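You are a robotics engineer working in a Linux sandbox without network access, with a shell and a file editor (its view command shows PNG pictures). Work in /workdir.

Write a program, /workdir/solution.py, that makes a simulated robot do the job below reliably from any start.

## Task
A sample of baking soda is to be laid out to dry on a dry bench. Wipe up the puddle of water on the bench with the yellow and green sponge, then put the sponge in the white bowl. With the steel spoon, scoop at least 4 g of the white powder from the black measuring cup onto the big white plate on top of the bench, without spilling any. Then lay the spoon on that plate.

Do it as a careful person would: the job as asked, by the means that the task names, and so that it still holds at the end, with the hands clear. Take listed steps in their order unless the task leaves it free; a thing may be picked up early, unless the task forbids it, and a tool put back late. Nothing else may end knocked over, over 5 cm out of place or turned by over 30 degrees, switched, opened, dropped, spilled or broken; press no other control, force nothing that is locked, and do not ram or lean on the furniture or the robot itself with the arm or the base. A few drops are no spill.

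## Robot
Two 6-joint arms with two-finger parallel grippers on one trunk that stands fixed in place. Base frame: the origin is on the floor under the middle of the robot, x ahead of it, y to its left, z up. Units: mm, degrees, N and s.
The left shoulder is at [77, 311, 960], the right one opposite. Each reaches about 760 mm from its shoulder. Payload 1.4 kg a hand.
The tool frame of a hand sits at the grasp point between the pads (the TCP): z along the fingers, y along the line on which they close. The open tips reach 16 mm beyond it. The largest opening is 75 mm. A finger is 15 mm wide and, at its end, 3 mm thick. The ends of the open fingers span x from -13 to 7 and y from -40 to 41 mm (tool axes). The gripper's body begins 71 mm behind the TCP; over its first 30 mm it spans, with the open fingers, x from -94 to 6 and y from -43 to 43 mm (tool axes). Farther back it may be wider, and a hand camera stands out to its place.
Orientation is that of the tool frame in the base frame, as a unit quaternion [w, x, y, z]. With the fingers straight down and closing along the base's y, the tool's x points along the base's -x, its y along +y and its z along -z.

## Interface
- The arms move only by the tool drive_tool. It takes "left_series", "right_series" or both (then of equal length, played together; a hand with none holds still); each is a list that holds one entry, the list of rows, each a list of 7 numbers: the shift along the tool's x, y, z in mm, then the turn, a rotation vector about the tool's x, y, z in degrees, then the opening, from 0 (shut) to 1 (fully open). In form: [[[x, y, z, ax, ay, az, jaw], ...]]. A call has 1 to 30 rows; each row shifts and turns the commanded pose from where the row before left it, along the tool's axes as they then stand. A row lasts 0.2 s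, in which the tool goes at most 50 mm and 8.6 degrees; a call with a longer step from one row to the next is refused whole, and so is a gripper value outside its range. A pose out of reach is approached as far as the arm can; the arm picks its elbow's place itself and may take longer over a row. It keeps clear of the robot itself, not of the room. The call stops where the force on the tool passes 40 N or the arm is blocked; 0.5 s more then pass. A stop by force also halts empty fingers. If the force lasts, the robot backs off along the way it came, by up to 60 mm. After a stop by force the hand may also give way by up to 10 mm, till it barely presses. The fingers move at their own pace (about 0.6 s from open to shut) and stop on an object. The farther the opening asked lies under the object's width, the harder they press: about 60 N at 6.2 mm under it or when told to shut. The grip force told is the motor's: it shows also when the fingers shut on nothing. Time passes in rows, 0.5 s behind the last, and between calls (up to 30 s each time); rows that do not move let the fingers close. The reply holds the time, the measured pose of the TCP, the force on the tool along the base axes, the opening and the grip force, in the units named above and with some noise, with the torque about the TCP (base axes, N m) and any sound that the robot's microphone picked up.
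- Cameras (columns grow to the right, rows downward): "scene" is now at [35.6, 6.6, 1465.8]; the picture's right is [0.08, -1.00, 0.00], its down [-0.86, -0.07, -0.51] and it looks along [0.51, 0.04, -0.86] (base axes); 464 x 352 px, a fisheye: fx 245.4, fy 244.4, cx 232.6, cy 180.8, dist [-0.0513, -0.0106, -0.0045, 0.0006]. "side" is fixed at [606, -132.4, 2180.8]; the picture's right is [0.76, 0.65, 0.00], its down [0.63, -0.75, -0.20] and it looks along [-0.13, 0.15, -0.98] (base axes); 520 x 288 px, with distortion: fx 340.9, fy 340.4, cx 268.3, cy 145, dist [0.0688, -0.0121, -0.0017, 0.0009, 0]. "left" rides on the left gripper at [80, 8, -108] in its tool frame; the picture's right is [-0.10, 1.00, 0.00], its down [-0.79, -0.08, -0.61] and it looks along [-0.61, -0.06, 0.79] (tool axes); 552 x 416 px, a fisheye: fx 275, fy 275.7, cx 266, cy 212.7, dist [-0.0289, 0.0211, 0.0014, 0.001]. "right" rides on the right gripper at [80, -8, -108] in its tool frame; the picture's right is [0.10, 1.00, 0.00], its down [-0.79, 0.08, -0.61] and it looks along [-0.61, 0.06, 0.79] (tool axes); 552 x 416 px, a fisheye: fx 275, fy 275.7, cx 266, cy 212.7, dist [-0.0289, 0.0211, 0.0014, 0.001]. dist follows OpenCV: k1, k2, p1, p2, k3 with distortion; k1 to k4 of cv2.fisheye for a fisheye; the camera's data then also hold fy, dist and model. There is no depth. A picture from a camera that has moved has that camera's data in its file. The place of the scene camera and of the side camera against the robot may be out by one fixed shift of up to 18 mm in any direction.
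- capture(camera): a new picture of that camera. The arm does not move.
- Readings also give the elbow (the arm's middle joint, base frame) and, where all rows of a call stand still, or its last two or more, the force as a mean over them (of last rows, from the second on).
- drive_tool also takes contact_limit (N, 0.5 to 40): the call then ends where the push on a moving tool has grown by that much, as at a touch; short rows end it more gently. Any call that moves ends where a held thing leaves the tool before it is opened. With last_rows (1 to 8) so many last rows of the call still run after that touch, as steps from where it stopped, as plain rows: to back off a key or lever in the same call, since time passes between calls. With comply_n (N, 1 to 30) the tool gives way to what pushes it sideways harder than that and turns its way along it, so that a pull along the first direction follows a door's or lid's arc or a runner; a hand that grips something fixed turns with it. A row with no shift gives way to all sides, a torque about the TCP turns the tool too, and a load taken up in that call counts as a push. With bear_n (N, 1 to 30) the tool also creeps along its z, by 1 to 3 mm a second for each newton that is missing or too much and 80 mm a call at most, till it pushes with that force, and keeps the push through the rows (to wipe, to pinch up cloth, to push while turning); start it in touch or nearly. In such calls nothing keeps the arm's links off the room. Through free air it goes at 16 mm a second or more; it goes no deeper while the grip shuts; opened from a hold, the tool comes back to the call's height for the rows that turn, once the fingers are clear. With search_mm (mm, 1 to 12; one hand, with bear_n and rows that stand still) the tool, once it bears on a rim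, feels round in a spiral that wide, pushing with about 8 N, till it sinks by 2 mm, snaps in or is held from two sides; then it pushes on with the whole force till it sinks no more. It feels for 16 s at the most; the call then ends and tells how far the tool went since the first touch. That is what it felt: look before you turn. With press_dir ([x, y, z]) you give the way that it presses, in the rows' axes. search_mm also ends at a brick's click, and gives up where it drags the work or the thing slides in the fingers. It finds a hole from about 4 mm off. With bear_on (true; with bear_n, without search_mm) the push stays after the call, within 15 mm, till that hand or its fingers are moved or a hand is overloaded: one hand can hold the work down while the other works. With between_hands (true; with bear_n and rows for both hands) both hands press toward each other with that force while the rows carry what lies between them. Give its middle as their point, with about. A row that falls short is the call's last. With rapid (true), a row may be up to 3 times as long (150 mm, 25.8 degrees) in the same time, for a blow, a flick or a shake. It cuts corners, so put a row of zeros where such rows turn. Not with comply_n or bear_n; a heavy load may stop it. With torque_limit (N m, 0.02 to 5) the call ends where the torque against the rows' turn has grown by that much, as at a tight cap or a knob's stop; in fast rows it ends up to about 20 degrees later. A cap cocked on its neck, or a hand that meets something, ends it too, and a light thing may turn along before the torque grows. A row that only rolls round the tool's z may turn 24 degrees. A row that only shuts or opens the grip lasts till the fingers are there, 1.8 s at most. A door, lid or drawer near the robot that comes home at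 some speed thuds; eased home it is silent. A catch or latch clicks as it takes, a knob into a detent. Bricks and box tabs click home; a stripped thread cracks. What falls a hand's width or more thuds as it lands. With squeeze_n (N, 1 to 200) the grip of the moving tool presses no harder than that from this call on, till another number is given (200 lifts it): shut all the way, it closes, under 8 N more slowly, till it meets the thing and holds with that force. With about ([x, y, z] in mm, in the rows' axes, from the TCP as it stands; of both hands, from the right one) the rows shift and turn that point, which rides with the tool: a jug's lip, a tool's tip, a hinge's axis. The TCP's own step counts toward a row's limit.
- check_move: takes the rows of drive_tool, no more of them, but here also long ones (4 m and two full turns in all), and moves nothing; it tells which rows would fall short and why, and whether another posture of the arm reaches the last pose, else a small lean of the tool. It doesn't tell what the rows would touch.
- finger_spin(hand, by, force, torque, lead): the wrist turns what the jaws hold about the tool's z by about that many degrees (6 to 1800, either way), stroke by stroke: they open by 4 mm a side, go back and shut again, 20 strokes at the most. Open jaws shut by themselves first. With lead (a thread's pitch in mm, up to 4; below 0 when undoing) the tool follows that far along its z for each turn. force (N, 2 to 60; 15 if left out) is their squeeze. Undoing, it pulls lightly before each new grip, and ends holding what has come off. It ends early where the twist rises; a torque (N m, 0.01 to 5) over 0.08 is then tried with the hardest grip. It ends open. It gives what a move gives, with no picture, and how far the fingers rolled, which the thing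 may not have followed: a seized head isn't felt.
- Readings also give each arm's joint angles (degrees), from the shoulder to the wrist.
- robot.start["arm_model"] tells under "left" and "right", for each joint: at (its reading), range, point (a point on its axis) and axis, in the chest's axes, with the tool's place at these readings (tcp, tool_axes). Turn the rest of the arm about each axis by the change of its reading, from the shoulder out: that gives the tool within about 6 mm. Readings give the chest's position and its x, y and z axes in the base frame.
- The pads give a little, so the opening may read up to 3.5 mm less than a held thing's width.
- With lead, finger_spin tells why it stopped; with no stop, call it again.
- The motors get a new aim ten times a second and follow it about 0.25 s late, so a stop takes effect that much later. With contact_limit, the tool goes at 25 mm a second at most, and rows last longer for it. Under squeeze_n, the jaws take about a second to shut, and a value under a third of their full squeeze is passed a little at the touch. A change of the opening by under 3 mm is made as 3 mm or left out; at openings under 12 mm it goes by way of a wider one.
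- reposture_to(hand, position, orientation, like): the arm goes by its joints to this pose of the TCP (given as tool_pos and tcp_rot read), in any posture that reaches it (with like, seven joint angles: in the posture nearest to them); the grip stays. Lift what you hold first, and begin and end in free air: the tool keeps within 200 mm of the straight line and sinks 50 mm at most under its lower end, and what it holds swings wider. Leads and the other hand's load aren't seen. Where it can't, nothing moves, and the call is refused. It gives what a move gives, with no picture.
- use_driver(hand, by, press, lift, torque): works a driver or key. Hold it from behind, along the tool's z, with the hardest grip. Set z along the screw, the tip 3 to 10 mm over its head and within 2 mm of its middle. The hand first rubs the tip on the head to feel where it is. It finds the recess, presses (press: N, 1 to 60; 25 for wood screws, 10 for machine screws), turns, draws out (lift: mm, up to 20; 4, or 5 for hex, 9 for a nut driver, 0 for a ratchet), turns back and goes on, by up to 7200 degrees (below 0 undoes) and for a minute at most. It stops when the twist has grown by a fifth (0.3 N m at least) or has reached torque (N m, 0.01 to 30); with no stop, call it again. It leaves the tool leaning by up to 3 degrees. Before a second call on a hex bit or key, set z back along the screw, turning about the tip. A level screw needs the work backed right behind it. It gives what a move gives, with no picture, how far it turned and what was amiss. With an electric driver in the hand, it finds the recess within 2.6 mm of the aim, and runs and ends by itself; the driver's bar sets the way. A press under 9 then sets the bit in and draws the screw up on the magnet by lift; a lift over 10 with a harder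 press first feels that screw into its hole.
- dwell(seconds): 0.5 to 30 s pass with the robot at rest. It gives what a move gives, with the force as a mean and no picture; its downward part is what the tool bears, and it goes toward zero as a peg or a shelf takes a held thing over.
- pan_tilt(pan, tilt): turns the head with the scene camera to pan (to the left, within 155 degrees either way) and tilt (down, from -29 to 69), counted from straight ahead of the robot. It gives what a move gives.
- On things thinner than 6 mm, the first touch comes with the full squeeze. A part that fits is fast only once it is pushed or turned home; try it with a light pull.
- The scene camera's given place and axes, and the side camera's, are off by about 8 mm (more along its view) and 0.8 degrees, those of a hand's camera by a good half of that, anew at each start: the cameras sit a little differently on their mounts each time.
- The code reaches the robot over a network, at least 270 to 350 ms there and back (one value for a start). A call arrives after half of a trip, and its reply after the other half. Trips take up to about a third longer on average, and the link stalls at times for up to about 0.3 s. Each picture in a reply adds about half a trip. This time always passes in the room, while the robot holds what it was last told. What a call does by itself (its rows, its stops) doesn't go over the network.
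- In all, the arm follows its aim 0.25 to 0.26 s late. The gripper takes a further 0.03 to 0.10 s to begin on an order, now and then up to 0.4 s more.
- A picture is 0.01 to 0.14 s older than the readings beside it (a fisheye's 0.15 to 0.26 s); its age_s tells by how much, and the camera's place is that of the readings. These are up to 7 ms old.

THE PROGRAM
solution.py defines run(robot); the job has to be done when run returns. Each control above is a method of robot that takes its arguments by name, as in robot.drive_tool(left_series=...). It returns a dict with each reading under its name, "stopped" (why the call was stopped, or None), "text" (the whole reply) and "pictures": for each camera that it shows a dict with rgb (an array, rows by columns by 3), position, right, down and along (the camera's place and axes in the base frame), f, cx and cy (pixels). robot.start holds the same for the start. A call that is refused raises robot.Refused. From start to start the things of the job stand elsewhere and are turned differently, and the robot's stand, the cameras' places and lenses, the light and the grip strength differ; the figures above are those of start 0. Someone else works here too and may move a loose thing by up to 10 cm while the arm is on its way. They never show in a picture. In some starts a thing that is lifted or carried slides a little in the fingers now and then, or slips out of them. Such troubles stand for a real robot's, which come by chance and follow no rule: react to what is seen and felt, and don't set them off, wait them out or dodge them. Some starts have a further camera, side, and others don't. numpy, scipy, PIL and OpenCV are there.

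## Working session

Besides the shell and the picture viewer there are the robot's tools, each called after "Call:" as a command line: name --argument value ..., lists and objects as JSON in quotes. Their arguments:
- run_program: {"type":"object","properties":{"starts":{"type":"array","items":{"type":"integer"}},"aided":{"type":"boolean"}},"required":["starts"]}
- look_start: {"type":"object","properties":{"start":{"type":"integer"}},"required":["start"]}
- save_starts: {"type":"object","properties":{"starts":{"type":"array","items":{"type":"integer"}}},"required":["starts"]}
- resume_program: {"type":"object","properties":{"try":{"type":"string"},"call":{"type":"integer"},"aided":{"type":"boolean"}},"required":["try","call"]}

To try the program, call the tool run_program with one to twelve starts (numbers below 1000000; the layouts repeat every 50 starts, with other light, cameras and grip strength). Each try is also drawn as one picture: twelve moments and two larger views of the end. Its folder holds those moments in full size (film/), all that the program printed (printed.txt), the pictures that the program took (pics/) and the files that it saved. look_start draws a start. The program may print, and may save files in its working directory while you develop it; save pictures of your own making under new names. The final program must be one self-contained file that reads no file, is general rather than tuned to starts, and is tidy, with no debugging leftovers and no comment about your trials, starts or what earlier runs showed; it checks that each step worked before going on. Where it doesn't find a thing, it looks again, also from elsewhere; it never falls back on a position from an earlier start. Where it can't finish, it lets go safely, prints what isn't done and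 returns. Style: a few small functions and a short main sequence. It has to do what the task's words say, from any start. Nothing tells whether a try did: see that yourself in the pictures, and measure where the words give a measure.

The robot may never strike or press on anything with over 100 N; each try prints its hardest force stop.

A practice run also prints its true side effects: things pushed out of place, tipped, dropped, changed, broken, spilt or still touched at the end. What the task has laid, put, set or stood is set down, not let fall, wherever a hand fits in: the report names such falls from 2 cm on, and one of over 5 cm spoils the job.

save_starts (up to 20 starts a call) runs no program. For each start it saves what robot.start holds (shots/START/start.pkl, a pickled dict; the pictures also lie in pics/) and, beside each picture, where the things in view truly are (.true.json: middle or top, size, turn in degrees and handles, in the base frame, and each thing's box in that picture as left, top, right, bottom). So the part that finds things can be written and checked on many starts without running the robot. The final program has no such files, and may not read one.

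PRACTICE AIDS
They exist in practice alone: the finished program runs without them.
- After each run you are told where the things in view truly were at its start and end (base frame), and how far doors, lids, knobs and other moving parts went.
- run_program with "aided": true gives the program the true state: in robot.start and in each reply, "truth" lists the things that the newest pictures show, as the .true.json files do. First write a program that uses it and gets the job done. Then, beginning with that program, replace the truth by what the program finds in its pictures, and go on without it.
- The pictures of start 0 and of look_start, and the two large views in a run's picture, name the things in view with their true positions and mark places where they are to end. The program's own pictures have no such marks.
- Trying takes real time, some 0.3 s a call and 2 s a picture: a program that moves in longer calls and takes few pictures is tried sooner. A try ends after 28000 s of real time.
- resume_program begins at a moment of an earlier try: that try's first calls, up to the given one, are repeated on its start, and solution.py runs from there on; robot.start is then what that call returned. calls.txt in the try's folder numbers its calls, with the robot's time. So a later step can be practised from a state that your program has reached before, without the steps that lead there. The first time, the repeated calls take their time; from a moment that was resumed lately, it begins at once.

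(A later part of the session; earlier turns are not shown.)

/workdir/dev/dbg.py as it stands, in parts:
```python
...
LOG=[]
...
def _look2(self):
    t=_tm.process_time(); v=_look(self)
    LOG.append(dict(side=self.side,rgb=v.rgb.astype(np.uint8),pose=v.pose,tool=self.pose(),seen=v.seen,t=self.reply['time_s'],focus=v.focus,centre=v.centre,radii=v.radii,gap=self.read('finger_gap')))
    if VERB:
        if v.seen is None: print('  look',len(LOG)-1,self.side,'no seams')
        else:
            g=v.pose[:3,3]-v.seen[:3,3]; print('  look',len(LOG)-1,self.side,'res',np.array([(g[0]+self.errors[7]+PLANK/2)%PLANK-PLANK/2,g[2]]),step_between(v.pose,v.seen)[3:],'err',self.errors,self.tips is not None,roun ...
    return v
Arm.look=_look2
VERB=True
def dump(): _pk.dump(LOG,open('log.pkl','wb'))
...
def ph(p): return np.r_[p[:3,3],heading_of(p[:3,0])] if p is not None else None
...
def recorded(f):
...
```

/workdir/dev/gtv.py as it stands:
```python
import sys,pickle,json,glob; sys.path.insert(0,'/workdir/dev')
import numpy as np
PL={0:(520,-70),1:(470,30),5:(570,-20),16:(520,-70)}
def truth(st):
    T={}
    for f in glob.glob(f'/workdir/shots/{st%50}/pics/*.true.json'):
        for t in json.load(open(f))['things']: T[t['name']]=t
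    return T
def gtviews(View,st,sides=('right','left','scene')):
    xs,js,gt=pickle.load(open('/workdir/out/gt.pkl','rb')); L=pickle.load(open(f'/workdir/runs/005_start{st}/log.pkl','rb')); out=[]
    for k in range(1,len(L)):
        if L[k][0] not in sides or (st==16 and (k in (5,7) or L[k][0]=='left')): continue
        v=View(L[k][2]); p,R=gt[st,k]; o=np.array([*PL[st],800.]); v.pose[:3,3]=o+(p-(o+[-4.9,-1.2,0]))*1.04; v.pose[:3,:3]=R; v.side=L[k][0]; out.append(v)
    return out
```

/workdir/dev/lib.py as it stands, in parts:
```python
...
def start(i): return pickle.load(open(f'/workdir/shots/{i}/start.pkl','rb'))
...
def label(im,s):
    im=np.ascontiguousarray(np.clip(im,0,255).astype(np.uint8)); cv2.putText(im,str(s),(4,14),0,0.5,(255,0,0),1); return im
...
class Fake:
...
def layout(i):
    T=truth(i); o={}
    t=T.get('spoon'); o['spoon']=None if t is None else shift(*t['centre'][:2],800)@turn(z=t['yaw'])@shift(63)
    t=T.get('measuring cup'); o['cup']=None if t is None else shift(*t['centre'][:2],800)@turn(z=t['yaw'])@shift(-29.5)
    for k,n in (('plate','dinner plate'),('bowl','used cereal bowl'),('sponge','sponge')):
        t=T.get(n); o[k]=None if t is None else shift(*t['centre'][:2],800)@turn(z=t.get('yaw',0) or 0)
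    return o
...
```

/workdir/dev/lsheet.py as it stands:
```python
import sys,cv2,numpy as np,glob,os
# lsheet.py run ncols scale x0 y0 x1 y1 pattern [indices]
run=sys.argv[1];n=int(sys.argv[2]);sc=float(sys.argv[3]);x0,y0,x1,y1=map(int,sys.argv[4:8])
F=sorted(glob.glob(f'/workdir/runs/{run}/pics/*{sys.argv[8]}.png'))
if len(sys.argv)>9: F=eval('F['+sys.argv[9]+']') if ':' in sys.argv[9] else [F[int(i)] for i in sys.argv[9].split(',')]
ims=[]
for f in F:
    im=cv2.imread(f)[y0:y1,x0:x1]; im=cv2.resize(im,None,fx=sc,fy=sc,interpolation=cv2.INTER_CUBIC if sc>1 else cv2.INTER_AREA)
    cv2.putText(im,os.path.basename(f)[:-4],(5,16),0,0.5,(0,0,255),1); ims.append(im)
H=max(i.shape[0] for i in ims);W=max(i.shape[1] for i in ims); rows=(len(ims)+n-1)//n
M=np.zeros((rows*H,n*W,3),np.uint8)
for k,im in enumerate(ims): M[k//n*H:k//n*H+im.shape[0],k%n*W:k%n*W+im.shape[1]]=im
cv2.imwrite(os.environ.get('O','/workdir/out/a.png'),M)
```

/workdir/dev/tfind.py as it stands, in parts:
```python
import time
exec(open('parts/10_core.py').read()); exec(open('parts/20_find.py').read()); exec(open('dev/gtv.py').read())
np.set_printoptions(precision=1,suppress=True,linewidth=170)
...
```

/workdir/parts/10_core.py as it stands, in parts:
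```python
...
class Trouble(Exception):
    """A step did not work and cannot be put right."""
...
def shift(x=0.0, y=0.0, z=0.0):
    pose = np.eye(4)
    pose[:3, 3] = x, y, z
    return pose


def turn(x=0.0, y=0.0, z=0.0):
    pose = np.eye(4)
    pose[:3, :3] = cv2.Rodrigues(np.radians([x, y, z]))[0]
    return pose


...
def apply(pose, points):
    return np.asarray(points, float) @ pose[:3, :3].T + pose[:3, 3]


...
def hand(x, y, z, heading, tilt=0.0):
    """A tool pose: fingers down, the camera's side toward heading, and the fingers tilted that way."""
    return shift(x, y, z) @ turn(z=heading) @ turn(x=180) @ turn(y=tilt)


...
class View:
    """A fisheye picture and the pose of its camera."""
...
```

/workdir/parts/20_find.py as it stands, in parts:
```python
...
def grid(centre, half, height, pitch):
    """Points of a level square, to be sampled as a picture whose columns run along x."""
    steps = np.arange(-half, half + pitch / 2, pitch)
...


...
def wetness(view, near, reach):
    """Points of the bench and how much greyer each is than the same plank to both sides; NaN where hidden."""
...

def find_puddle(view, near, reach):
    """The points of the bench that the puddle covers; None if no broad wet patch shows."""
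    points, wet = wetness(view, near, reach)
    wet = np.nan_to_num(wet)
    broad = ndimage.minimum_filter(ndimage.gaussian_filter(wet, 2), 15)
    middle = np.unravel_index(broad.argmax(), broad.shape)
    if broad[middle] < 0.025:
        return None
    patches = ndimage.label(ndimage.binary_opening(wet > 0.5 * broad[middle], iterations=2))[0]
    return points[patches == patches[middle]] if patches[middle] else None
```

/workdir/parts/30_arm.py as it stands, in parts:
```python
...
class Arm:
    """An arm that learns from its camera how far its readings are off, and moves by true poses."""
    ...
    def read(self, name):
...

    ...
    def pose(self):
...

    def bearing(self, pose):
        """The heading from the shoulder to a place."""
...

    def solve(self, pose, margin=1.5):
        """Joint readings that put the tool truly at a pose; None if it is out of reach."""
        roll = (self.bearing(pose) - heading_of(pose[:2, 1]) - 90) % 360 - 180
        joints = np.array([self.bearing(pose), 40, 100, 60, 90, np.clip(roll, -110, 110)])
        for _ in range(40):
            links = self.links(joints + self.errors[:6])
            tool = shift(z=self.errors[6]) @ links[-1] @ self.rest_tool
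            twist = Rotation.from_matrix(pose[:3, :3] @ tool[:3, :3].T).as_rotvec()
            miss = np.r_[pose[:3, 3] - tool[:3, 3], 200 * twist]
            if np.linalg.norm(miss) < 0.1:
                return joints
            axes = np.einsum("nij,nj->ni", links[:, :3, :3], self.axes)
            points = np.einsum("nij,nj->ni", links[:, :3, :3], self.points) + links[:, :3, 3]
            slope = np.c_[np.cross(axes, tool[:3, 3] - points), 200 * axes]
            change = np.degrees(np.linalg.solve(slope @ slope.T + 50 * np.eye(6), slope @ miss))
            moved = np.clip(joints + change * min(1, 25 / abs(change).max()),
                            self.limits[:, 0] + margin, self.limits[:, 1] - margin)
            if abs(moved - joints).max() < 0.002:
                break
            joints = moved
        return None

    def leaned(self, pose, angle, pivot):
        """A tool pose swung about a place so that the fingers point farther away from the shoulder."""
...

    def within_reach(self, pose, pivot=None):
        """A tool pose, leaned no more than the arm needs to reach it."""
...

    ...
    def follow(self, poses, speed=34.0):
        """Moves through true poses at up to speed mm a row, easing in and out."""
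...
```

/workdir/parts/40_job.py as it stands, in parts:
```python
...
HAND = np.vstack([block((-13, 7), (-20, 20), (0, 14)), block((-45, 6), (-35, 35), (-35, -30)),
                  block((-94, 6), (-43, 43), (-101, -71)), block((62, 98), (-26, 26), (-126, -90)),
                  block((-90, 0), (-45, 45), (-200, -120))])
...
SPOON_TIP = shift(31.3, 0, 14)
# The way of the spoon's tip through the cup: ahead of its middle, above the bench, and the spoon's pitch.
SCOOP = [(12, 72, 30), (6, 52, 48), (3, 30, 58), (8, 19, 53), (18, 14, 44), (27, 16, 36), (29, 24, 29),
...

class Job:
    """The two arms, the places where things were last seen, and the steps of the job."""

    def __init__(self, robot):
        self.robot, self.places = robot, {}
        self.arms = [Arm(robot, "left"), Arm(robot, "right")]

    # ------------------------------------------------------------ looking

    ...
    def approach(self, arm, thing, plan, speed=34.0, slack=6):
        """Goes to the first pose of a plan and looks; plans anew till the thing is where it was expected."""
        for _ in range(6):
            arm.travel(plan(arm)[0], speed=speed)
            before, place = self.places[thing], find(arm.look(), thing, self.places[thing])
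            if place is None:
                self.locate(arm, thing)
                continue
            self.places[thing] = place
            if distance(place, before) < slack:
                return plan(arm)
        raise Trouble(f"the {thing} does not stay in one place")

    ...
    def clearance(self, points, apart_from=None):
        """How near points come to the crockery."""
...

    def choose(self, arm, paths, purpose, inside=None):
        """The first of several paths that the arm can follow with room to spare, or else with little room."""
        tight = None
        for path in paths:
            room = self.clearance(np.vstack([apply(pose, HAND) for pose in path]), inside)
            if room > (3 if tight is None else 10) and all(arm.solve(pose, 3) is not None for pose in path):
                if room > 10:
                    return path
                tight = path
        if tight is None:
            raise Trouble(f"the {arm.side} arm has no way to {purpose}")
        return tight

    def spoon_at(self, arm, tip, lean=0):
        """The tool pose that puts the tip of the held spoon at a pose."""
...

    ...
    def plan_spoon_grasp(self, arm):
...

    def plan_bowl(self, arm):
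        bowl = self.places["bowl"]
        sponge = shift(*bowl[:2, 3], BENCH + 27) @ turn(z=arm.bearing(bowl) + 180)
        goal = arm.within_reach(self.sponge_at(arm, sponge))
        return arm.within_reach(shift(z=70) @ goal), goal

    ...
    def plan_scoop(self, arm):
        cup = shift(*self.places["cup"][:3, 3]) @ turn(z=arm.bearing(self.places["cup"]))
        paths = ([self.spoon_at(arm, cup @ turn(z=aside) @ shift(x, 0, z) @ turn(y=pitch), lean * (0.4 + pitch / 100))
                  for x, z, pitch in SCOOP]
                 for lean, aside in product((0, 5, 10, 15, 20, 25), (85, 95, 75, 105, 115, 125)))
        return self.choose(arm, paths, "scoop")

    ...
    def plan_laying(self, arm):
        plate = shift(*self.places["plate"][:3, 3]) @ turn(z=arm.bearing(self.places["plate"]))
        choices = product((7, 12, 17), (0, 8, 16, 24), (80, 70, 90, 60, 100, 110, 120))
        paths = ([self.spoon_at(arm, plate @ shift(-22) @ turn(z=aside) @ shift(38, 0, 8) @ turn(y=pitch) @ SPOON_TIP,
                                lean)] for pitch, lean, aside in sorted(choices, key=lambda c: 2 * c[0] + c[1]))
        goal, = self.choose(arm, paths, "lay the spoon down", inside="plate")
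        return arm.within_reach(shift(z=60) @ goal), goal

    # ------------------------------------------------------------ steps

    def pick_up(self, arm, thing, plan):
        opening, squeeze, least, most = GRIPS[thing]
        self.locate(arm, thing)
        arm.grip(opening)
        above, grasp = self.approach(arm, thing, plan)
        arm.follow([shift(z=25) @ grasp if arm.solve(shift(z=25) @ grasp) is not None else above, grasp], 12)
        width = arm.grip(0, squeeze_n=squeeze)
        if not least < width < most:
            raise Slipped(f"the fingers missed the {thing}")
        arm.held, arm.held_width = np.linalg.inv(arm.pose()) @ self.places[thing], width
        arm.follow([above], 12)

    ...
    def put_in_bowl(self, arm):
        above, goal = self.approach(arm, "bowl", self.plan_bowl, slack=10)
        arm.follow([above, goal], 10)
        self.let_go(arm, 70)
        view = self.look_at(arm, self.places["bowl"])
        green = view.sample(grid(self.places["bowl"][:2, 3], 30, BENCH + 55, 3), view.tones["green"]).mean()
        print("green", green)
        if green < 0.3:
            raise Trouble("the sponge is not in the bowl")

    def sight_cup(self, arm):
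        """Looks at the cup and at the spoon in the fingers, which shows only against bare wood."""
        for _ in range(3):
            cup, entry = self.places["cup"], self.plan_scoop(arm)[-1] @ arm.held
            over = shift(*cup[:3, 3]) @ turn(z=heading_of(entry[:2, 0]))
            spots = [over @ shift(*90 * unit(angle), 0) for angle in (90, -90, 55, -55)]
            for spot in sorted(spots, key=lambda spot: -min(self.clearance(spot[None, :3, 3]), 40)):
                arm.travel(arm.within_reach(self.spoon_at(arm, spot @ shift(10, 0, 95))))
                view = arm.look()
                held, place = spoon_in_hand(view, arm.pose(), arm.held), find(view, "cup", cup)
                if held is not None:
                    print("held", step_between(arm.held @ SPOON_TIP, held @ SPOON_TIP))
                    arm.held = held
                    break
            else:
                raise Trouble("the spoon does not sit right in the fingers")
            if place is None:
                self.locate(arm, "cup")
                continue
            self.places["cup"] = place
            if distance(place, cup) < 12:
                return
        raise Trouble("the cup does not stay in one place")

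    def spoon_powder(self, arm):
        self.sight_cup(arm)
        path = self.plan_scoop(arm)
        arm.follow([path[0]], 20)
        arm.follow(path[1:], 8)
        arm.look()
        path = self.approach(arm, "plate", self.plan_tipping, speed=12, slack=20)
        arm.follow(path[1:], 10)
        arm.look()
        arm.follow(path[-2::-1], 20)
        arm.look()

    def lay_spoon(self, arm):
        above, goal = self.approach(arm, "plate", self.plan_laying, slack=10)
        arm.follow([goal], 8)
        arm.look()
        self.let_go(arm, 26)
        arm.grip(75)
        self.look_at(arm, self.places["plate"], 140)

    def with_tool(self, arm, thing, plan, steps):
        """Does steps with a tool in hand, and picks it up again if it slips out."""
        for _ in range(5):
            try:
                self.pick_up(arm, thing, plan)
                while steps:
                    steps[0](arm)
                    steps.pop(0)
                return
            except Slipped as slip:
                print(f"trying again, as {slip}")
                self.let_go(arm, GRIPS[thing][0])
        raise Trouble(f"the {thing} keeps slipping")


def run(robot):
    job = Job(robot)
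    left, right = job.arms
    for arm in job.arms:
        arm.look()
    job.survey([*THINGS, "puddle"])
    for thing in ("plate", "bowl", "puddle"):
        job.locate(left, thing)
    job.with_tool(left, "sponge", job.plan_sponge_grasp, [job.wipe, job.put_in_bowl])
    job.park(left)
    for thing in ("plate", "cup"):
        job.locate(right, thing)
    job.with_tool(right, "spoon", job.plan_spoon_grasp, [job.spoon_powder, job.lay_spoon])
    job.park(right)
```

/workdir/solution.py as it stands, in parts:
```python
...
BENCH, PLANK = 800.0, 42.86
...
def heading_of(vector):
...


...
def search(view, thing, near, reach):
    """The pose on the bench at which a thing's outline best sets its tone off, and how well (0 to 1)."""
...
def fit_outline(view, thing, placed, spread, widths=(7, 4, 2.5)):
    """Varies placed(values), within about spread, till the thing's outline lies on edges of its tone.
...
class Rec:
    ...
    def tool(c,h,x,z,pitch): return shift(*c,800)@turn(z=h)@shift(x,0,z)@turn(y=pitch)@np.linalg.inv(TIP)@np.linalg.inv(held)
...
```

```bash
cd /workdir && cat > dev/t3.py <<'E'
exec(open('/workdir/dev/lib.py').read())
for i in (11,25,35):
    o=layout(i); J=Job(Fake(i)); J.places=o; arm=J.arms[1]
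    _,g=J.plan_spoon_grasp(arm); arm.held=np.linalg.inv(g)@o['spoon']
    plate=shift(*o['plate'][:3,3])@turn(z=arm.bearing(o['plate']))
    print(i,'tilt',np.degrees(np.arcsin(arm.held[0,2])),'asides 40..150')
    for x,z,p in ((-30,86,-5),(0,86,-8),(15,45,20),(24,24,50),(24,22,84),(24,22,70)):
        print((x,z,p),'  '.join(''.join(str(int(arm.solve(J.spoon_at(arm,plate@shift(x,0,z)@turn(z=a)@turn(y=p),l),3) is not None)) for a in range(40,151,10)) for l in (0,10,20,30,40)))
E
python dev/t3.py
```

```text
11 tilt 29.999999999999996 asides 40..150
(-30, 86, -5) 011000000000  011100000000  011110000000  011110000000  001111000000
(0, 86, -8) 011000000000  011100000000  011100000000  001100000000  001110000000
(15, 45, 20) 010000000000  011000000000  011110000000  011111000000  001111110000
(24, 24, 50) 000000000000  000000000000  000111110000  000111111111  000111111111
(24, 22, 84) 000000000111  000000011111  000000111111  000001111111  000001111111
(24, 22, 70) 000000000000  000000000111  000001111111  000011111111  000011111111
25 tilt 29.999999999999996 asides 40..150
(-30, 86, -5) 011100000000  011100000000  011110000000  011110000000  001111000000
(0, 86, -8) 011000000000  011100000000  011100000000  001110000000  001110000000
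(15, 45, 20) 010000000000  011100000000  011110000000  011111100000  001111111000
(24, 24, 50) 000000000000  000000000000  000111111111  000111111111  000111111111
(24, 22, 84) 000000000111  000000011111  000000111111  000001111111  000001111111
(24, 22, 70) 000000000000  000000001111  000011111111  000011111111  000011111111
35 tilt 5.594596075622828e-33 asides 40..150
(-30, 86, -5) 010000000000  011100000000  011110000000  011111000000  001111110000
(0, 86, -8) 010000000000  011000000000  011100000000  001110000000  001111100000
(15, 45, 20) 000000000000  000000000000  001100000000  001111111000  001111111111
(24, 24, 50) 000000000000  000000000011  000000111111  000011111111  000011111111
(24, 22, 84) 000000001111  000000011111  000000011111  000000000000  000000000000
(24, 22, 70) 000000000111  000000001111  000000011111  000000111111  000000111100
```

```bash
cd /workdir && python - <<'E'
s=open('parts/20_find.py').read()
i=s.index('def find_puddle(')
s=s[:i]+'''def find_puddle(view, near, reach):
    """The points of the bench that the puddle covers: a broad wet patch with dry wood round it; else None."""
    points, wet = wetness(view, near, reach)
    radii = np.linalg.norm(grid((0, 0), 70, 0, 2.0), axis=-1)
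    core, around = (cv2.filter2D(np.nan_to_num(wet, nan=hidden).clip(0, 0.12), -1, band / band.sum())
                    for band, hidden in ((radii < 24, 0.0), (abs(radii - 60) < 10, 0.1)))
    middle = np.unravel_index((core - around).argmax(), core.shape)
    if (core - around)[middle] < 0.02:
        return None
    patches = ndimage.label(ndimage.binary_opening(wet > 0.45 * core[middle], iterations=2))[0]
    inner = patches[np.linalg.norm(points - points[middle], axis=-1) < 24]
    return points[np.isin(patches, inner[inner > 0]) & (np.linalg.norm(points - points[middle], axis=-1) < 90)]
'''
open('parts/20_find.py','w').write(s)

s=open('parts/40_job.py').read()
i=s.index('    def choose('); j=s.index('    # ------------------------------------------------------------ steps')
s=s[:i]+'''    def strain(self, arm, pose, inside=None):
        """Zero for a tool pose with room to spare, more for a tight one, infinite for one that cannot be."""
        room = self.clearance(apply(pose, HAND), inside)
        return max(14 - room, 0) ** 2 / 3 if room > 2 and arm.solve(pose, margin=3) is not None else np.inf

    def plan_grasp(self, arm, thing):
        """The pose above a thing and the pose that grasps it."""
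        place = self.places[thing]
        cost, grasp = min(((cost + self.strain(arm, grasp), grasp) for cost, grasp in grasps(arm, thing, place)),
                          key=lambda each: each[0])
        if cost == np.inf:
            raise Trouble(f"the {arm.side} arm has no way to grasp the {thing}")
        return arm.within_reach(shift(z=48) @ grasp), grasp

    def plan_bowl(self, arm):
        bowl = self.places["bowl"]
        goal = arm.within_reach(sponge_at(arm, shift(*bowl[:2, 3], BENCH + 27) @ turn(z=arm.bearing(bowl) + 180)))
        return arm.within_reach(shift(z=70) @ goal), goal

    def plan_spoon(self, arm, thing, way):
        """Tool poses that take the spoon's tip along a way over a round thing.

        The spoon's heading and lean are free: they are chosen for reach and room, and to change little."""
        place = shift(*self.places[thing][:3, 3]) @ turn(z=arm.bearing(self.places[thing]))
        options = np.array(list(product(range(52, 141, 7), range(0, 31, 5))))
        changes = ((options[:, None] - options) ** 2).sum(-1) / (5 if thing == "cup" else 40)
        costs, paths = abs(options[:, 0] - 85) / 10, [[]] * len(options)
        for out, ahead, height, pitch in way:
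            poses = [spoon_at(arm, place @ shift(out) @ turn(z=heading) @ shift(ahead, 0, height) @ turn(y=pitch), lean)
                     for heading, lean in options]
            paths = [paths[before] + [pose] for before, pose in zip((costs + changes).argmin(1), poses)]
            costs = (costs + changes).min(1) + options[:, 1] ** 2 / (10 if pitch < 15 else 40)
            costs += [self.strain(arm, pose, "plate" if thing == "plate" else None) for pose in poses]
        if costs.min() == np.inf:
            raise Trouble(f"the {arm.side} arm has no way to take the spoon to the {thing}")
        return paths[costs.argmin()]

'''+s[j:]
i=s.index('# The way of the spoon'); j=s.index('class Job')
s=s[:i]+'''# Ways of the spoon's tip: out from the shoulder, ahead of the thing's middle, above the bench, and its pitch.
SCOOPING = [(0, 12, 74, 30), (0, 6, 52, 48), (0, 3, 30, 58), (0, 8, 19, 53), (0, 18, 14, 44), (0, 27, 16, 36),
            (0, 29, 24, 29), (0, 29, 34, 22), (0, 29, 46, 16), (0, 28, 60, 10), (0, 26, 76, 3), (0, 22, 96, -6)]
TIPPING = [(-15, 10, 96, -6), (0, 0, 62, 10), (15, 0, 38, 27), (24, 0, 26, 44), (24, 0, 23, 58), (24, 0, 22, 71),
           (24, 0, 22, 83)]
LAYING = [(-22, 70, 75, 9), (-22, 70, 17, 9)]
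LEAST_GRAMS = 4.0


def grasps(arm, thing, place):
    """Tool poses that grasp a thing, each with how little it is liked."""
    if thing == "sponge":
        for lean, tilt, flip in product((0, 7, 14, 21, 28), (-28, -14, 0, 14), (0, 180)):
            yield 2 * lean + tilt / 2, arm.leaned(place @ hand(0, 0, 26, flip, tilt), lean, place @ shift(z=26))
    else:
        for tilt, twist, flip in product((30, 20, 10, 0, -10, -25), (0, -5, 5, -10, 10), (0, 180)):
            yield abs(twist) * 3 + abs(tilt - 26) + flip, place @ hand(-80, 0, 17 + tilt / 15, flip + twist, tilt)


def sponge_at(arm, place):
    """The tool pose that holds the sponge flat on a place, with the camera toward that place's x."""
    return place @ hand(0, 0, 26, 0, np.degrees(np.arcsin(arm.held[0, 2])))


def spoon_at(arm, tip, lean=0):
    """The tool pose that puts the tip of the held spoon at a pose."""
    return arm.leaned(tip @ np.linalg.inv(arm.held @ SPOON_TIP), lean, tip)


'''+s[j:]
s=s.replace('''    def pick_up(self, arm, thing, plan):''','''    def pick_up(self, arm, thing):''')
s=s.replace('''self.approach(arm, thing, plan)
        arm.follow([shift(z=25) @ grasp if arm.solve(shift(z=25) @ grasp) is not None else above, grasp], 12)''','''self.approach(arm, thing, lambda: self.plan_grasp(arm, thing))
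        arm.follow([arm.within_reach(shift(z=22) @ grasp), grasp], 12)''')
s=s.replace('''        arm.held, arm.held_width = np.linalg.inv(arm.pose()) @ self.places[thing], width
''','''        grasp = np.linalg.inv(self.places[thing]) @ arm.pose()  # the pads have squared the thing up
        grasp = hand(grasp[0, 3], 0, grasp[2, 3], 180 * (grasp[0, 0] < 0), np.degrees(np.arcsin(grasp[2, 0])))
        arm.held, arm.held_width = np.linalg.inv(grasp), width
''')
s=s.replace("plan(arm)[0]","plan()[0]").replace("return plan(arm)","return plan()")
s=s.replace("self.sponge_at(","sponge_at(").replace("self.spoon_at(","spoon_at(")
s=s.replace('self.approach(arm, "bowl", self.plan_bowl, slack=10)','self.approach(arm, "bowl", lambda: self.plan_bowl(arm), slack=10)')
s=s.replace("self.plan_scoop(arm)",'self.plan_spoon(arm, "cup", SCOOPING)')
s=s.replace("self.plan_tipping,",'lambda: self.plan_spoon(arm, "plate", TIPPING),')
s=s.replace("self.plan_laying,",'lambda: self.plan_spoon(arm, "plate", LAYING),')
s=s.replace("def with_tool(self, arm, thing, plan, steps)","def with_tool(self, arm, thing, steps)").replace("self.pick_up(arm, thing, plan)","self.pick_up(arm, thing)")
s=s.replace(" job.plan_sponge_grasp,","").replace(" job.plan_spoon_grasp,","")
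open('parts/40_job.py','w').write(s)
E
python - <<'E'
exec(open('/workdir/dev/lib.py').read())
for i in range(50):
    s=start(i); r=[]
    for c in ('scene','left'):
        p=find_puddle(View(s['pictures'][c]),shift(400),450)
        r.append(None if p is None else (p.mean(0)[:2].round(),np.ptp(p,axis=0)[:2]))
    print(i,*r,end=' | ' if i%2==0 else '\n')
E
(python dev/sim.py "range(25)" > out/s1.txt 2>&1 & python dev/sim.py "range(25,50)" > out/s2.txt 2>&1; wait; cat out/s1.txt out/s2.txt | grep -v 'ok \[\] {}' | cut -c1-220; tail -2 out/s1.txt)
```

```text
0 (array([382., 155.]), array([60., 84.])) (array([363., 158.]), array([60., 82.])) | 1 (array([324., 235.]), array([50., 84.])) (array([320., 250.]), array([56., 82.]))
2 (array([306., 202.]), array([52., 86.])) (array([320., 204.]), array([50., 88.])) | 3 (array([364., 195.]), array([62., 84.])) (array([364., 209.]), array([60., 84.]))
4 (array([332., 265.]), array([52., 84.])) (array([339., 250.]), array([50., 86.])) | 5 (array([434., 196.]), array([60., 82.])) (array([454., 178.]), array([66., 94.]))
6 (array([366., 247.]), array([64., 86.])) (array([343., 234.]), array([62., 86.])) | 7 (array([362., 192.]), array([66., 84.])) (array([371., 214.]), array([60., 82.]))
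8 (array([326., 208.]), array([62., 82.])) (array([331., 217.]), array([62., 82.])) | 9 (array([427., 130.]), array([60., 80.])) (array([453., 142.]), array([62., 90.]))
10 (array([388., 190.]), array([62., 84.])) (array([412., 213.]), array([66., 84.])) | 11 (array([432., 207.]), array([62., 82.])) (array([424., 228.]), array([38., 80.]))
12 None (array([410., 199.]), array([62., 56.])) | 13 (array([432., 262.]), array([62., 82.])) (array([399., 229.]), array([32., 82.]))
14 (array([381., 157.]), array([60., 82.])) (array([385., 184.]), array([62., 80.])) | 15 (array([389., 258.]), array([66., 86.])) (array([376., 230.]), array([66., 92.]))
16 (array([389., 148.]), array([62., 82.])) (array([373., 195.]), array([62., 74.])) | 17 (array([329., 194.]), array([64., 82.])) (array([303., 176.]), array([58., 92.]))
18 (array([366., 192.]), array([66., 82.])) (array([373., 203.]), array([60., 84.])) | 19 (array([327., 147.]), array([56., 82.])) (array([325., 172.]), array([60., 78.]))
20 (array([327., 137.]), array([58., 82.])) (array([340., 135.]), array([66., 90.])) | 21 (array([322., 209.]), array([60., 80.])) (array([346., 190.]), array([64., 84.]))
22 (array([370., 209.]), array([62., 82.])) (array([388., 232.]), array([60., 82.])) | 23 (array([431., 201.]), array([66., 86.])) (array([434., 194.]), array([40., 88.]))
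24 (array([431., 186.]), array([64., 80.])) (array([440., 225.]), array([50., 82.])) | 25 (array([387., 237.]), array([60., 84.])) (array([366., 274.]), array([60., 78.]))
26 (array([384., 198.]), array([60., 84.])) (array([372., 213.]), array([62., 78.])) | 27 (array([317., 200.]), array([62., 80.])) (array([314., 190.]), array([60., 86.]))
28 (array([336., 150.]), array([60., 84.])) (array([335., 150.]), array([62., 82.])) | 29 (array([431., 241.]), array([60., 82.])) (array([ 438., -104.]), array([48., 48.]))
30 (array([435., 191.]), array([62., 82.])) (array([443., 174.]), array([36., 90.])) | 31 (array([418., 187.]), array([58., 82.])) (array([386., 223.]), array([58., 76.]))
32 (array([365., 189.]), array([62., 84.])) (array([374., 221.]), array([62., 82.])) | 33 (array([357., 248.]), array([62., 86.])) (array([367., 267.]), array([62., 82.]))
34 (array([384., 250.]), array([62., 80.])) (array([372., 269.]), array([60., 82.])) | 35 (array([420., 228.]), array([58., 82.])) (array([414., 240.]), array([40., 86.]))
36 (array([317., 208.]), array([62., 80.])) (array([308., 189.]), array([62., 84.])) | 37 (array([378., 191.]), array([62., 84.])) (array([373., 237.]), array([62., 80.]))
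38 (array([387., 197.]), array([64., 82.])) (array([361., 209.]), array([58., 84.])) | 39 (array([398., 200.]), array([58., 78.])) (array([435., 228.]), array([60., 80.]))
40 (array([425., 197.]), array([56., 82.])) (array([413., 205.]), array([56., 78.])) | 41 None (array([418., 198.]), array([52., 78.]))
42 (array([338., 146.]), array([62., 84.])) (array([301., 166.]), array([60., 82.])) | 43 (array([376., 199.]), array([58., 82.])) (array([370., 167.]), array([60., 90.]))
44 (array([342., 190.]), array([64., 80.])) (array([309., 209.]), array([58., 82.])) | 45 (array([321., 261.]), array([62., 84.])) (array([341., 221.]), array([64., 88.]))
46 (array([351., 142.]), array([50., 78.])) (array([364., 164.]), array([58., 80.])) | 47 (array([324., 190.]), array([64., 84.])) (array([332., 173.]), array([66., 92.]))
48 (array([365., 219.]), array([66., 88.])) (array([379., 197.]), array([64., 86.])) | 49 (array([337., 150.]), array([62., 80.])) (array([343., 182.]), array([60., 76.]))
2 [306. 202.] ok [] {'spoon_powder': 10} 167 9.1
10 [388. 190.] ok [] {'spoon_powder': 10} 168 12.2
12 [430. 195.] ok [] {'spoon_powder': 9} 174 14.8
21 [322. 209.] ok [] {'spoon_powder': 10} 165 9.2
22 [370. 209.] ok [] {'spoon_powder': 10} 173 12.8
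23 [431. 201.] ok [] {'held': -14, 'sight_cup': 0} 176 17.0
25 [387. 237.] ok [] {'held': 0, 'sight_cup': 0} 171 12.4
26 [384. 198.] ok [] {'pick_up': 10} 170 9.4
29 [431. 241.] ok [] {'spoon_powder': 10} 173 15.2
31 [418. 187.] ok [] {'spoon_powder': 10} 170 14.1
39 [398. 200.] ok [] {'held': 0, 'sight_cup': 0} 174 15.7
41 [430. 195.] ok [] {'spoon_powder': 10} 175 15.2
44 [342. 190.] ok [] {'sight_cup': 9} 169 9.3
45 [321. 261.] ok [] {'held': 9} 168 9.0
23 [431. 201.] ok [] {'held': -14, 'sight_cup': 0} 176 17.0
24 [431. 186.] ok [] {} 173 13.5
```

```bash
cd /workdir && python - <<'E'
s=open('parts/30_arm.py').read()
s=s.replace('''        for _ in range(40):
            links''','''        before = np.inf
        for _ in range(40):
            links''')
s=s.replace('''            twist = Rotation.from_matrix(pose[:3, :3] @ tool[:3, :3].T).as_rotvec()
''','''            twist = cv2.Rodrigues(pose[:3, :3] @ tool[:3, :3].T)[0].ravel()
''')
s=s.replace('''                return joints
            axes =''','''                return joints
            if abs(np.linalg.norm(miss) / before - 1) < 0.03:
                break
            before = np.linalg.norm(miss)
            axes =''')
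s=s.replace('''            moved = np.clip(joints + change * min(1, 25 / abs(change).max()),
                            self.limits[:, 0] + margin, self.limits[:, 1] - margin)
            if abs(moved - joints).max() < 0.002:
                break
            joints = moved
''','''            joints = np.clip(joints + change * min(1, 25 / abs(change).max()), *(self.limits + [margin, -margin]).T)
''')
open('parts/30_arm.py','w').write(s)
s=open('parts/40_job.py').read()
s=s.replace('''            cup, entry = self.places["cup"], self.plan_spoon(arm, "cup", SCOOPING)[-1] @ arm.held
            over = shift(*cup[:3, 3]) @ turn(z=heading_of(entry[:2, 0]))
''','''            cup = self.places["cup"]
            over = shift(*cup[:3, 3]) @ turn(z=arm.bearing(cup) + 82)
''')
open('parts/40_job.py','w').write(s)
E
cat > dev/main.py <<'E'
run=recorded(run)
_follow=Arm.follow
def _f(s,poses,speed=34.0):
    import traceback
    try: return _follow(s,poses,speed)
    finally:
        if VERB:
            p=s.pose(); print(f"[{ROB.n}] {s.reply['time_s']:.0f}s",'/'.join(f.name for f in traceback.extract_stack()[:-1] if f.name in dir(Job))[-40:],s.side[0],p[:3,3],'miss',p[:3,3]-poses[-1][:3,3],'F',s.read('force'),'gap',s.read('finger_gap'),s.reply['stopped'] or '')
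Arm.follow=_f
_find=find
def find(view,thing,near,reach=140):
    sc,ro=search(view,thing,near[:2,3],reach); p,sh=fit_outline(view,thing,lambda v: ro@shift(v[0],v[1])@turn(z=v[2]),[20,20,20])
    r=_find(view,thing,near,reach); print('   find',thing,'view',len(LOG)-1,ph(p),round(float(sc),2),round(sh,2),'OK' if r is not None else 'NONE'); return r
E
cat > dev/build.sh <<'E'
#!/bin/sh
cd /workdir; cat parts/[1-4]*.py dev/dbg.py ${1:-dev/main.py} > solution.py; python -m py_compile solution.py
E
chmod +x dev/build.sh; sed -i 's/^VERB=True/VERB=True; VLOOK=False/; s/^    if VERB:$/    if VLOOK or v.seen is None:/' dev/dbg.py; dev/build.sh
(python dev/sim.py "range(25)" > out/s1.txt 2>&1 & python dev/sim.py "range(25,50)" > out/s2.txt 2>&1; wait; cat out/s1.txt out/s2.txt | grep -v 'ok \[\] {}' | cut -c1-220; tail -2 out/s1.txt)
```

```text
2 [306. 202.] ok [] {'spoon_powder': 10} 167 5.3
10 [388. 190.] ok [] {'spoon_powder': 10} 168 5.9
12 [430. 195.] ok [] {'spoon_powder': 9} 174 6.0
21 [322. 209.] ok [] {'spoon_powder': 10} 165 6.0
22 [370. 209.] ok [] {'spoon_powder': 10} 173 6.8
23 [431. 201.] ok [] {'held': -23, 'sight_cup': 0} 176 7.3
25 [387. 237.] ok [] {'held': 0, 'sight_cup': 0} 171 6.0
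26 [384. 198.] ok [] {'pick_up': 10} 172 5.5
29 [431. 241.] ok [] {'spoon_powder': 10} 173 5.2
31 [418. 187.] ok [] {'spoon_powder': 10} 170 5.5
39 [398. 200.] ok [] {'held': 0, 'sight_cup': 0} 174 5.8
41 [430. 195.] ok [] {'spoon_powder': 10} 175 5.8
44 [342. 190.] ok [] {'sight_cup': 6} 169 5.3
45 [321. 261.] ok [] {'held': 7} 168 5.6
23 [431. 201.] ok [] {'held': -23, 'sight_cup': 0} 176 7.3
24 [431. 186.] ok [] {} 174 5.9
```

Call:
run_program --starts '[0]'

```text
start 0: the program crashed; ended at 106 s after 58 calls; force stops 0; side effects: used bowl was pushed out of place; sponge is still touched; picture: runs/013_start0/film.png
truly, at the start (base frame, mm): sponge middle [492.0, 246.0, 816.0]; used cereal bowl middle [648.0, 190.0, 834.0], turned -105.0 degrees; spoon middle [330.0, -150.0, 809.0], turned -90.0 degrees; measuring cup middle [515.0, -290.0, 828.0], turned -31.0 degrees; dinner plate middle [520.0, -70.0, 812.0], turned -90.0 degrees; cutlery basket middle [446.0, 746.0, 833.0], turned 0.0 degrees
truly, at the end (base frame, mm): sponge middle [554.0, 66.0, 943.0]; used cereal bowl middle [725.0, 170.0, 834.0], turned -106.0 degrees; spoon middle [330.0, -150.0, 809.0], turned -90.0 degrees; measuring cup middle [515.0, -290.0, 828.0], turned -31.0 degrees; dinner plate middle [520.0, -70.0, 812.0], turned -90.0 degrees; toothbrush middle [785.0, 50.0, 808.0], turned -85.0 degrees; left bench drawer middle [490.0, 132.0, 674.0], slid to 0.0 (shut 0.0, open 420.0); used mug middle [400.0, -718.0, 847.0], turned -90.0 degrees; vinegar bottle middle [920.0, 100.0, 916.0], turned -90.0 degrees; lid middle [920.0, 100.0, 1027.0], turned -90.0 degrees; spray bottle trigger middle [930.0, -4.0, 1025.0], turned to -0.0 degrees (shut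 0.0, open 20.0); dishwasher salt lid middle [910.0, 230.0, 902.0], turned -90.0 degrees; spray bottle middle [930.0, -40.0, 935.0], turned -90.0 degrees; dishwasher salt tub middle [910.0, 230.0, 852.0], turned -90.0 degrees; right bench drawer middle [490.0, -513.0, 674.0], slid to 0.0 (shut 0.0, open 420.0); baking soda lid middle [850.0, 380.0, 895.0], turned -90.0 degrees
truly, parts that move: right bench drawer slides from 0 (shut) to 420 (open) mm: 0 at the start, 0 to 0 on the way, 0 at the end; left bench drawer slides from 0 (shut) to 420 (open) mm: 0 at the start, 0 to 0 on the way, 0 at the end; spray bottle trigger turns from 0 (shut) to 20 (open) degrees: -0 at the start, -0 to -0 on the way, -0 at the end; detergent flap release slides from 0 (shut) to 3 (open) mm: -0 at the start, -0 to -0 on the way, -0 at the end; detergent flap turns from 0 (shut) to 160 (open) degrees: -0 at the start, -0 to -0 on the way, -0 at the end; lower rack slides from 0 (shut) to 630 (open) mm: 630 at the start, 630 to 630 on the way, 630 at the end

[43] 80s tool/put_in_bowl/approach/locate/look_at l [371.2 381.9 958.6] miss [ 1.  -0.3 -1.4] F [ 0.7 -0.4 -0.8] gap 45.6 
   find bowl view 13 [280.  211.8 800.    0. ] 0.19 0.0 NONE
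[45] 83s tool/put_in_bowl/approach/locate/look_at l [509.5 385.9 962.7] miss [0.9 0.1 2.8] F [-7.4 -1.9 -3. ] gap 45.6 
   find bowl view 14 [585.1 386.7 800.  -26.7] 0.2 0.0 NONE
[47] 86s tool/put_in_bowl/approach/locate/look_at l [423.1 171.1 958.3] miss [-0.3 -0.1 -1.7] F [ 8.3 -1.3  3.1] gap 45.6 
   find bowl view 15 [452.  -19.6 800.   -0.5] 0.48 0.34 NONE
[49] 89s tool/put_in_bowl/approach/locate/look_at l [540.4 208.7 959.9] miss [0.9 1.3 2.2] F [ 5.  -0.7  2.5] gap 45.6 
   find bowl view 16 [509.6  29.3 800.    0.9] 0.26 0.17 NONE
[51] 94s tool/put_in_bowl/approach/locate/look_at l [310.2 532.7 958.4] miss [-1.   0.2 -1.6] F [4.1 3.4 1.5] gap 45.6 
   find bowl view 17 [206.  505.7 800.    0. ] 0.3 0.0 NONE
[53] 97s tool/put_in_bowl/approach/locate/look_at l [473.7 527.3 959.8] miss [ 0.9  1.1 -0.1] F [-6.2 -4.  -2.6] gap 45.6 
   find bowl view 18 [404.  493.7 800.    0. ] 0.22 0.0 NONE
[55] 102s tool/put_in_bowl/approach/locate/look_at l [416.9  25.7 956.5] miss [-2.3  0.1 -3.4] F [ 8.  -5.4  2.5] gap 45.6 
   find bowl view 19 [228.4   7.4 800.   -0.3] 0.29 0.0 NONE
[57] 105s tool/put_in_bowl/approach/locate/look_at l [548.   66.6 955. ] miss [-0.   2.4  4.8] F [-7.7  3.2 -2.2] gap 45.6 
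   find bowl view 20 [488.5 -59.5 800.  -11.5] 0.38 0.25 NONE
Traceback (most recent call last):
  File "solution.py", line 894, in run
    try: f(ROB)
         ~^^^^^
  File "solution.py", line 835, in run
    job.with_tool(left, "sponge", [job.wipe, job.put_in_bowl])
    ~~~~~~~~~~~~~^^^^^^^^^^^^^^^^^^^^^^^^^^^^^^^^^^^^^^^^^^^^^
  File "solution.py", line 818, in with_tool
    steps[0](arm)
    ~~~~~~~~^^^^^
  File "solution.py", line 759, in put_in_bowl
    above, goal = self.approach(arm, "bowl", lambda: self.plan_bowl(arm), slack=10)
                  ~~~~~~~~~~~~~^^^^^^^^^^^^^^^^^^^^^^^^^^^^^^^^^^^^^^^^^^^^^^^^^^^^
  File "solution.py", line 656, in approach
    self.locate(arm, thing)
    ~~~~~~~~~~~^^^^^^^^^^^^
  File "solution.py", line 648, in locate
    raise Trouble(f"the {thing} is nowhere to be seen")
<run_path>.Trouble: the bowl is nowhere to be seen
```

```bash
cd /workdir && head -50 runs/013_start0/printed.txt | cut -c1-170; python dev/lsheet.py 013_start0 4 0.8 0 0 552 416 left 2:14
```

```text
[3] 3s survey/park l [ 248.7  425.6 1000.4] miss [-1.3 -0.1  0.4] F [1.7 1.4 0.7] gap 75.0 
[4] 6s survey/park r [ 248.1 -425.4  998.4] miss [-1.9  0.9 -1.6] F [ 4.5 -1.1  2. ] gap 75.0 
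[7] 14s locate/look_at l [ 439.5    0.7 1037.6] miss [ 0.5 -0.9  0.8] F [-3.   3.3 -2.3] gap 75.0 
   find plate view 2 [517.7 -77.9 800.   -0. ] 0.79 0.77 OK
[9] 18s locate/look_at l [592.5 207.8 952.2] miss [-0.9  3.2  2. ] F [-5.9  0.  -1.5] gap 75.0 
   find bowl view 3 [649.2 186.5 800.    0. ] 0.65 0.57 OK
[11] 21s locate/look_at l [394.8 148.4 958. ] miss [-3.1  0.6 -2. ] F [-0.7  1.2 -1.4] gap 75.0 
[13] 24s with_tool/pick_up/locate/look_at l [485.4 250.8 961.3] miss [0.9 1.  0.3] F [-7.6 -0.3 -2.8] gap 75.0 
   find sponge view 5 [488.4 243.4 800.  114.5] 0.85 0.73 OK
[16] 30s with_tool/pick_up/approach l [488.9 243.8 875. ] miss [0.5 0.3 1. ] F [-1.4 -0.8  2.1] gap 75.0 
   find sponge view 6 [489.3 245.9 800.  114.4] 0.66 0.53 OK
[18] 33s with_tool/pick_up l [488.8 245.7 826.1] miss [-0.5 -0.1  0.1] F [-0.9 -1.1  1.9] gap 75.0 
[21] 41s with_tool/pick_up l [488.8 246.  870.1] miss [-0.5  0.2 -3.9] F [-0.6 -0.2 -1.8] gap 45.6 
[22] 45s with_tool/wipe l [369.5 219.3 845.3] miss [-2.   1.1 -0.7] F [-1.5  2.4  1.9] gap 45.6 
[23] 51s with_tool/wipe l [377.5 211.9 825.1] miss [ 6.1 -6.2  4.1] F [ 4.2 -3.9 -0.7] gap 45.6 
[24] 53s with_tool/wipe l [369.7 220.2 849.8] miss [-1.8  2.  -1.2] F [ 2.7 -1.2 -2.7] gap 45.6 
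[25] 56s with_tool/wipe/look_at l [436.6 244.2 889.7] miss [-0.5  1.4 -0.3] F [-9.9  1.5 -1.5] gap 45.6 
dry? 0.020361990950226245 [0.  0.4 1.  1.2]
[27] 60s with_tool/put_in_bowl/approach l [646.9 186.9 920.6] miss [-2.2  0.4 -2.4] F [-10.3   3.   -2.1] gap 45.6 
   find bowl view 8 [750.6 179.3 800.  -12.8] 0.36 0.22 NONE
[29] 62s tool/put_in_bowl/approach/locate/look_at l [618.1 312.3 946.9] miss [ 0.6  2.5 -3.3] F [-1.1  0.2 -1.9] gap 45.6 
   find bowl view 9 [725.5 164.7 800.   -0. ] 0.5 0.52 OK
[31] 64s tool/put_in_bowl/approach/locate/look_at l [673.  292.6 939.2] miss [-0.7 -0.   0.4] F [-6.3  0.3 -1. ] gap 45.6 
   find bowl view 10 [729.3 157.5 800.   -0. ] 0.42 0.39 NONE
[33] 67s n_bowl/approach/locate/leads/survey/park r [ 249.9 -427.   999.7] miss [-0.1 -0.7 -0.3] F [-2.5  2.9 -1.8] gap 75.0 
[36] 70s tool/put_in_bowl/approach/locate/look_at l [667.2 301.6 934.7] miss [-1.5  0.4 -4.1] F [11.9  0.1  2.2] gap 45.6 
   find bowl view 11 [729.3 159.9 800.    0.1] 0.43 0.36 NONE
[38] 72s n_bowl/approach/locate/leads/survey/park r [ 250.8 -425.8 1000.2] miss [0.8 0.5 0.2] F [ 1.2 -0.1 -0.4] gap 75.0 
[41] 76s tool/put_in_bowl/approach/locate/look_at l [664.5 298.2 936.2] miss [-1.8 -0.3 -2.6] F [9.1 0.4 1.8] gap 45.6 
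   find bowl view 12 [727.9 156.6 800.   -0.2] 0.43 0.33 NONE
[43] 80s tool/put_in_bowl/approach/locate/look_at l [371.2 381.9 958.6] miss [ 1.  -0.3 -1.4] F [ 0.7 -0.4 -0.8] gap 45.6 
   find bowl view 13 [280.  211.8 800.    0. ] 0.19 0.0 NONE
[45] 83s tool/put_in_bowl/approach/locate/look_at l [509.5 385.9 962.7] miss [0.9 0.1 2.8] F [-7.4 -1.9 -3. ] gap 45.6 
   find bowl view 14 [585.1 386.7 800.  -26.7] 0.2 0.0 NONE
[47] 86s tool/put_in_bowl/approach/locate/look_at l [423.1 171.1 958.3] miss [-0.3 -0.1 -1.7] F [ 8.3 -1.3  3.1] gap 45.6 
   find bowl view 15 [452.  -19.6 800.   -0.5] 0.48 0.34 NONE
[49] 89s tool/put_in_bowl/approach/locate/look_at l [540.4 208.7 959.9] miss [0.9 1.3 2.2] F [ 5.  -0.7  2.5] gap 45.6 
   find bowl view 16 [509.6  29.3 800.    0.9] 0.26 0.17 NONE
[51] 94s tool/put_in_bowl/approach/locate/look_at l [310.2 532.7 958.4] miss [-1.   0.2 -1.6] F [4.1 3.4 1.5] gap 45.6 
   find bowl view 17 [206.  505.7 800.    0. ] 0.3 0.0 NONE
[53] 97s tool/put_in_bowl/approach/locate/look_at l [473.7 527.3 959.8] miss [ 0.9  1.1 -0.1] F [-6.2 -4.  -2.6] gap 45.6 
   find bowl view 18 [404.  493.7 800.    0. ] 0.22 0.0 NONE
[55] 102s tool/put_in_bowl/approach/locate/look_at l [416.9  25.7 956.5] miss [-2.3  0.1 -3.4] F [ 8.  -5.4  2.5] gap 45.6 
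   find bowl view 19 [228.4   7.4 800.   -0.3] 0.29 0.0 NONE
[57] 105s tool/put_in_bowl/approach/locate/look_at l [548.   66.6 955. ] miss [-0.   2.4  4.8] F [-7.7  3.2 -2.2] gap 45.6 
   find bowl view 20 [488.5 -59.5 800.  -11.5] 0.38 0.25 NONE
Traceback (most recent call last):
```

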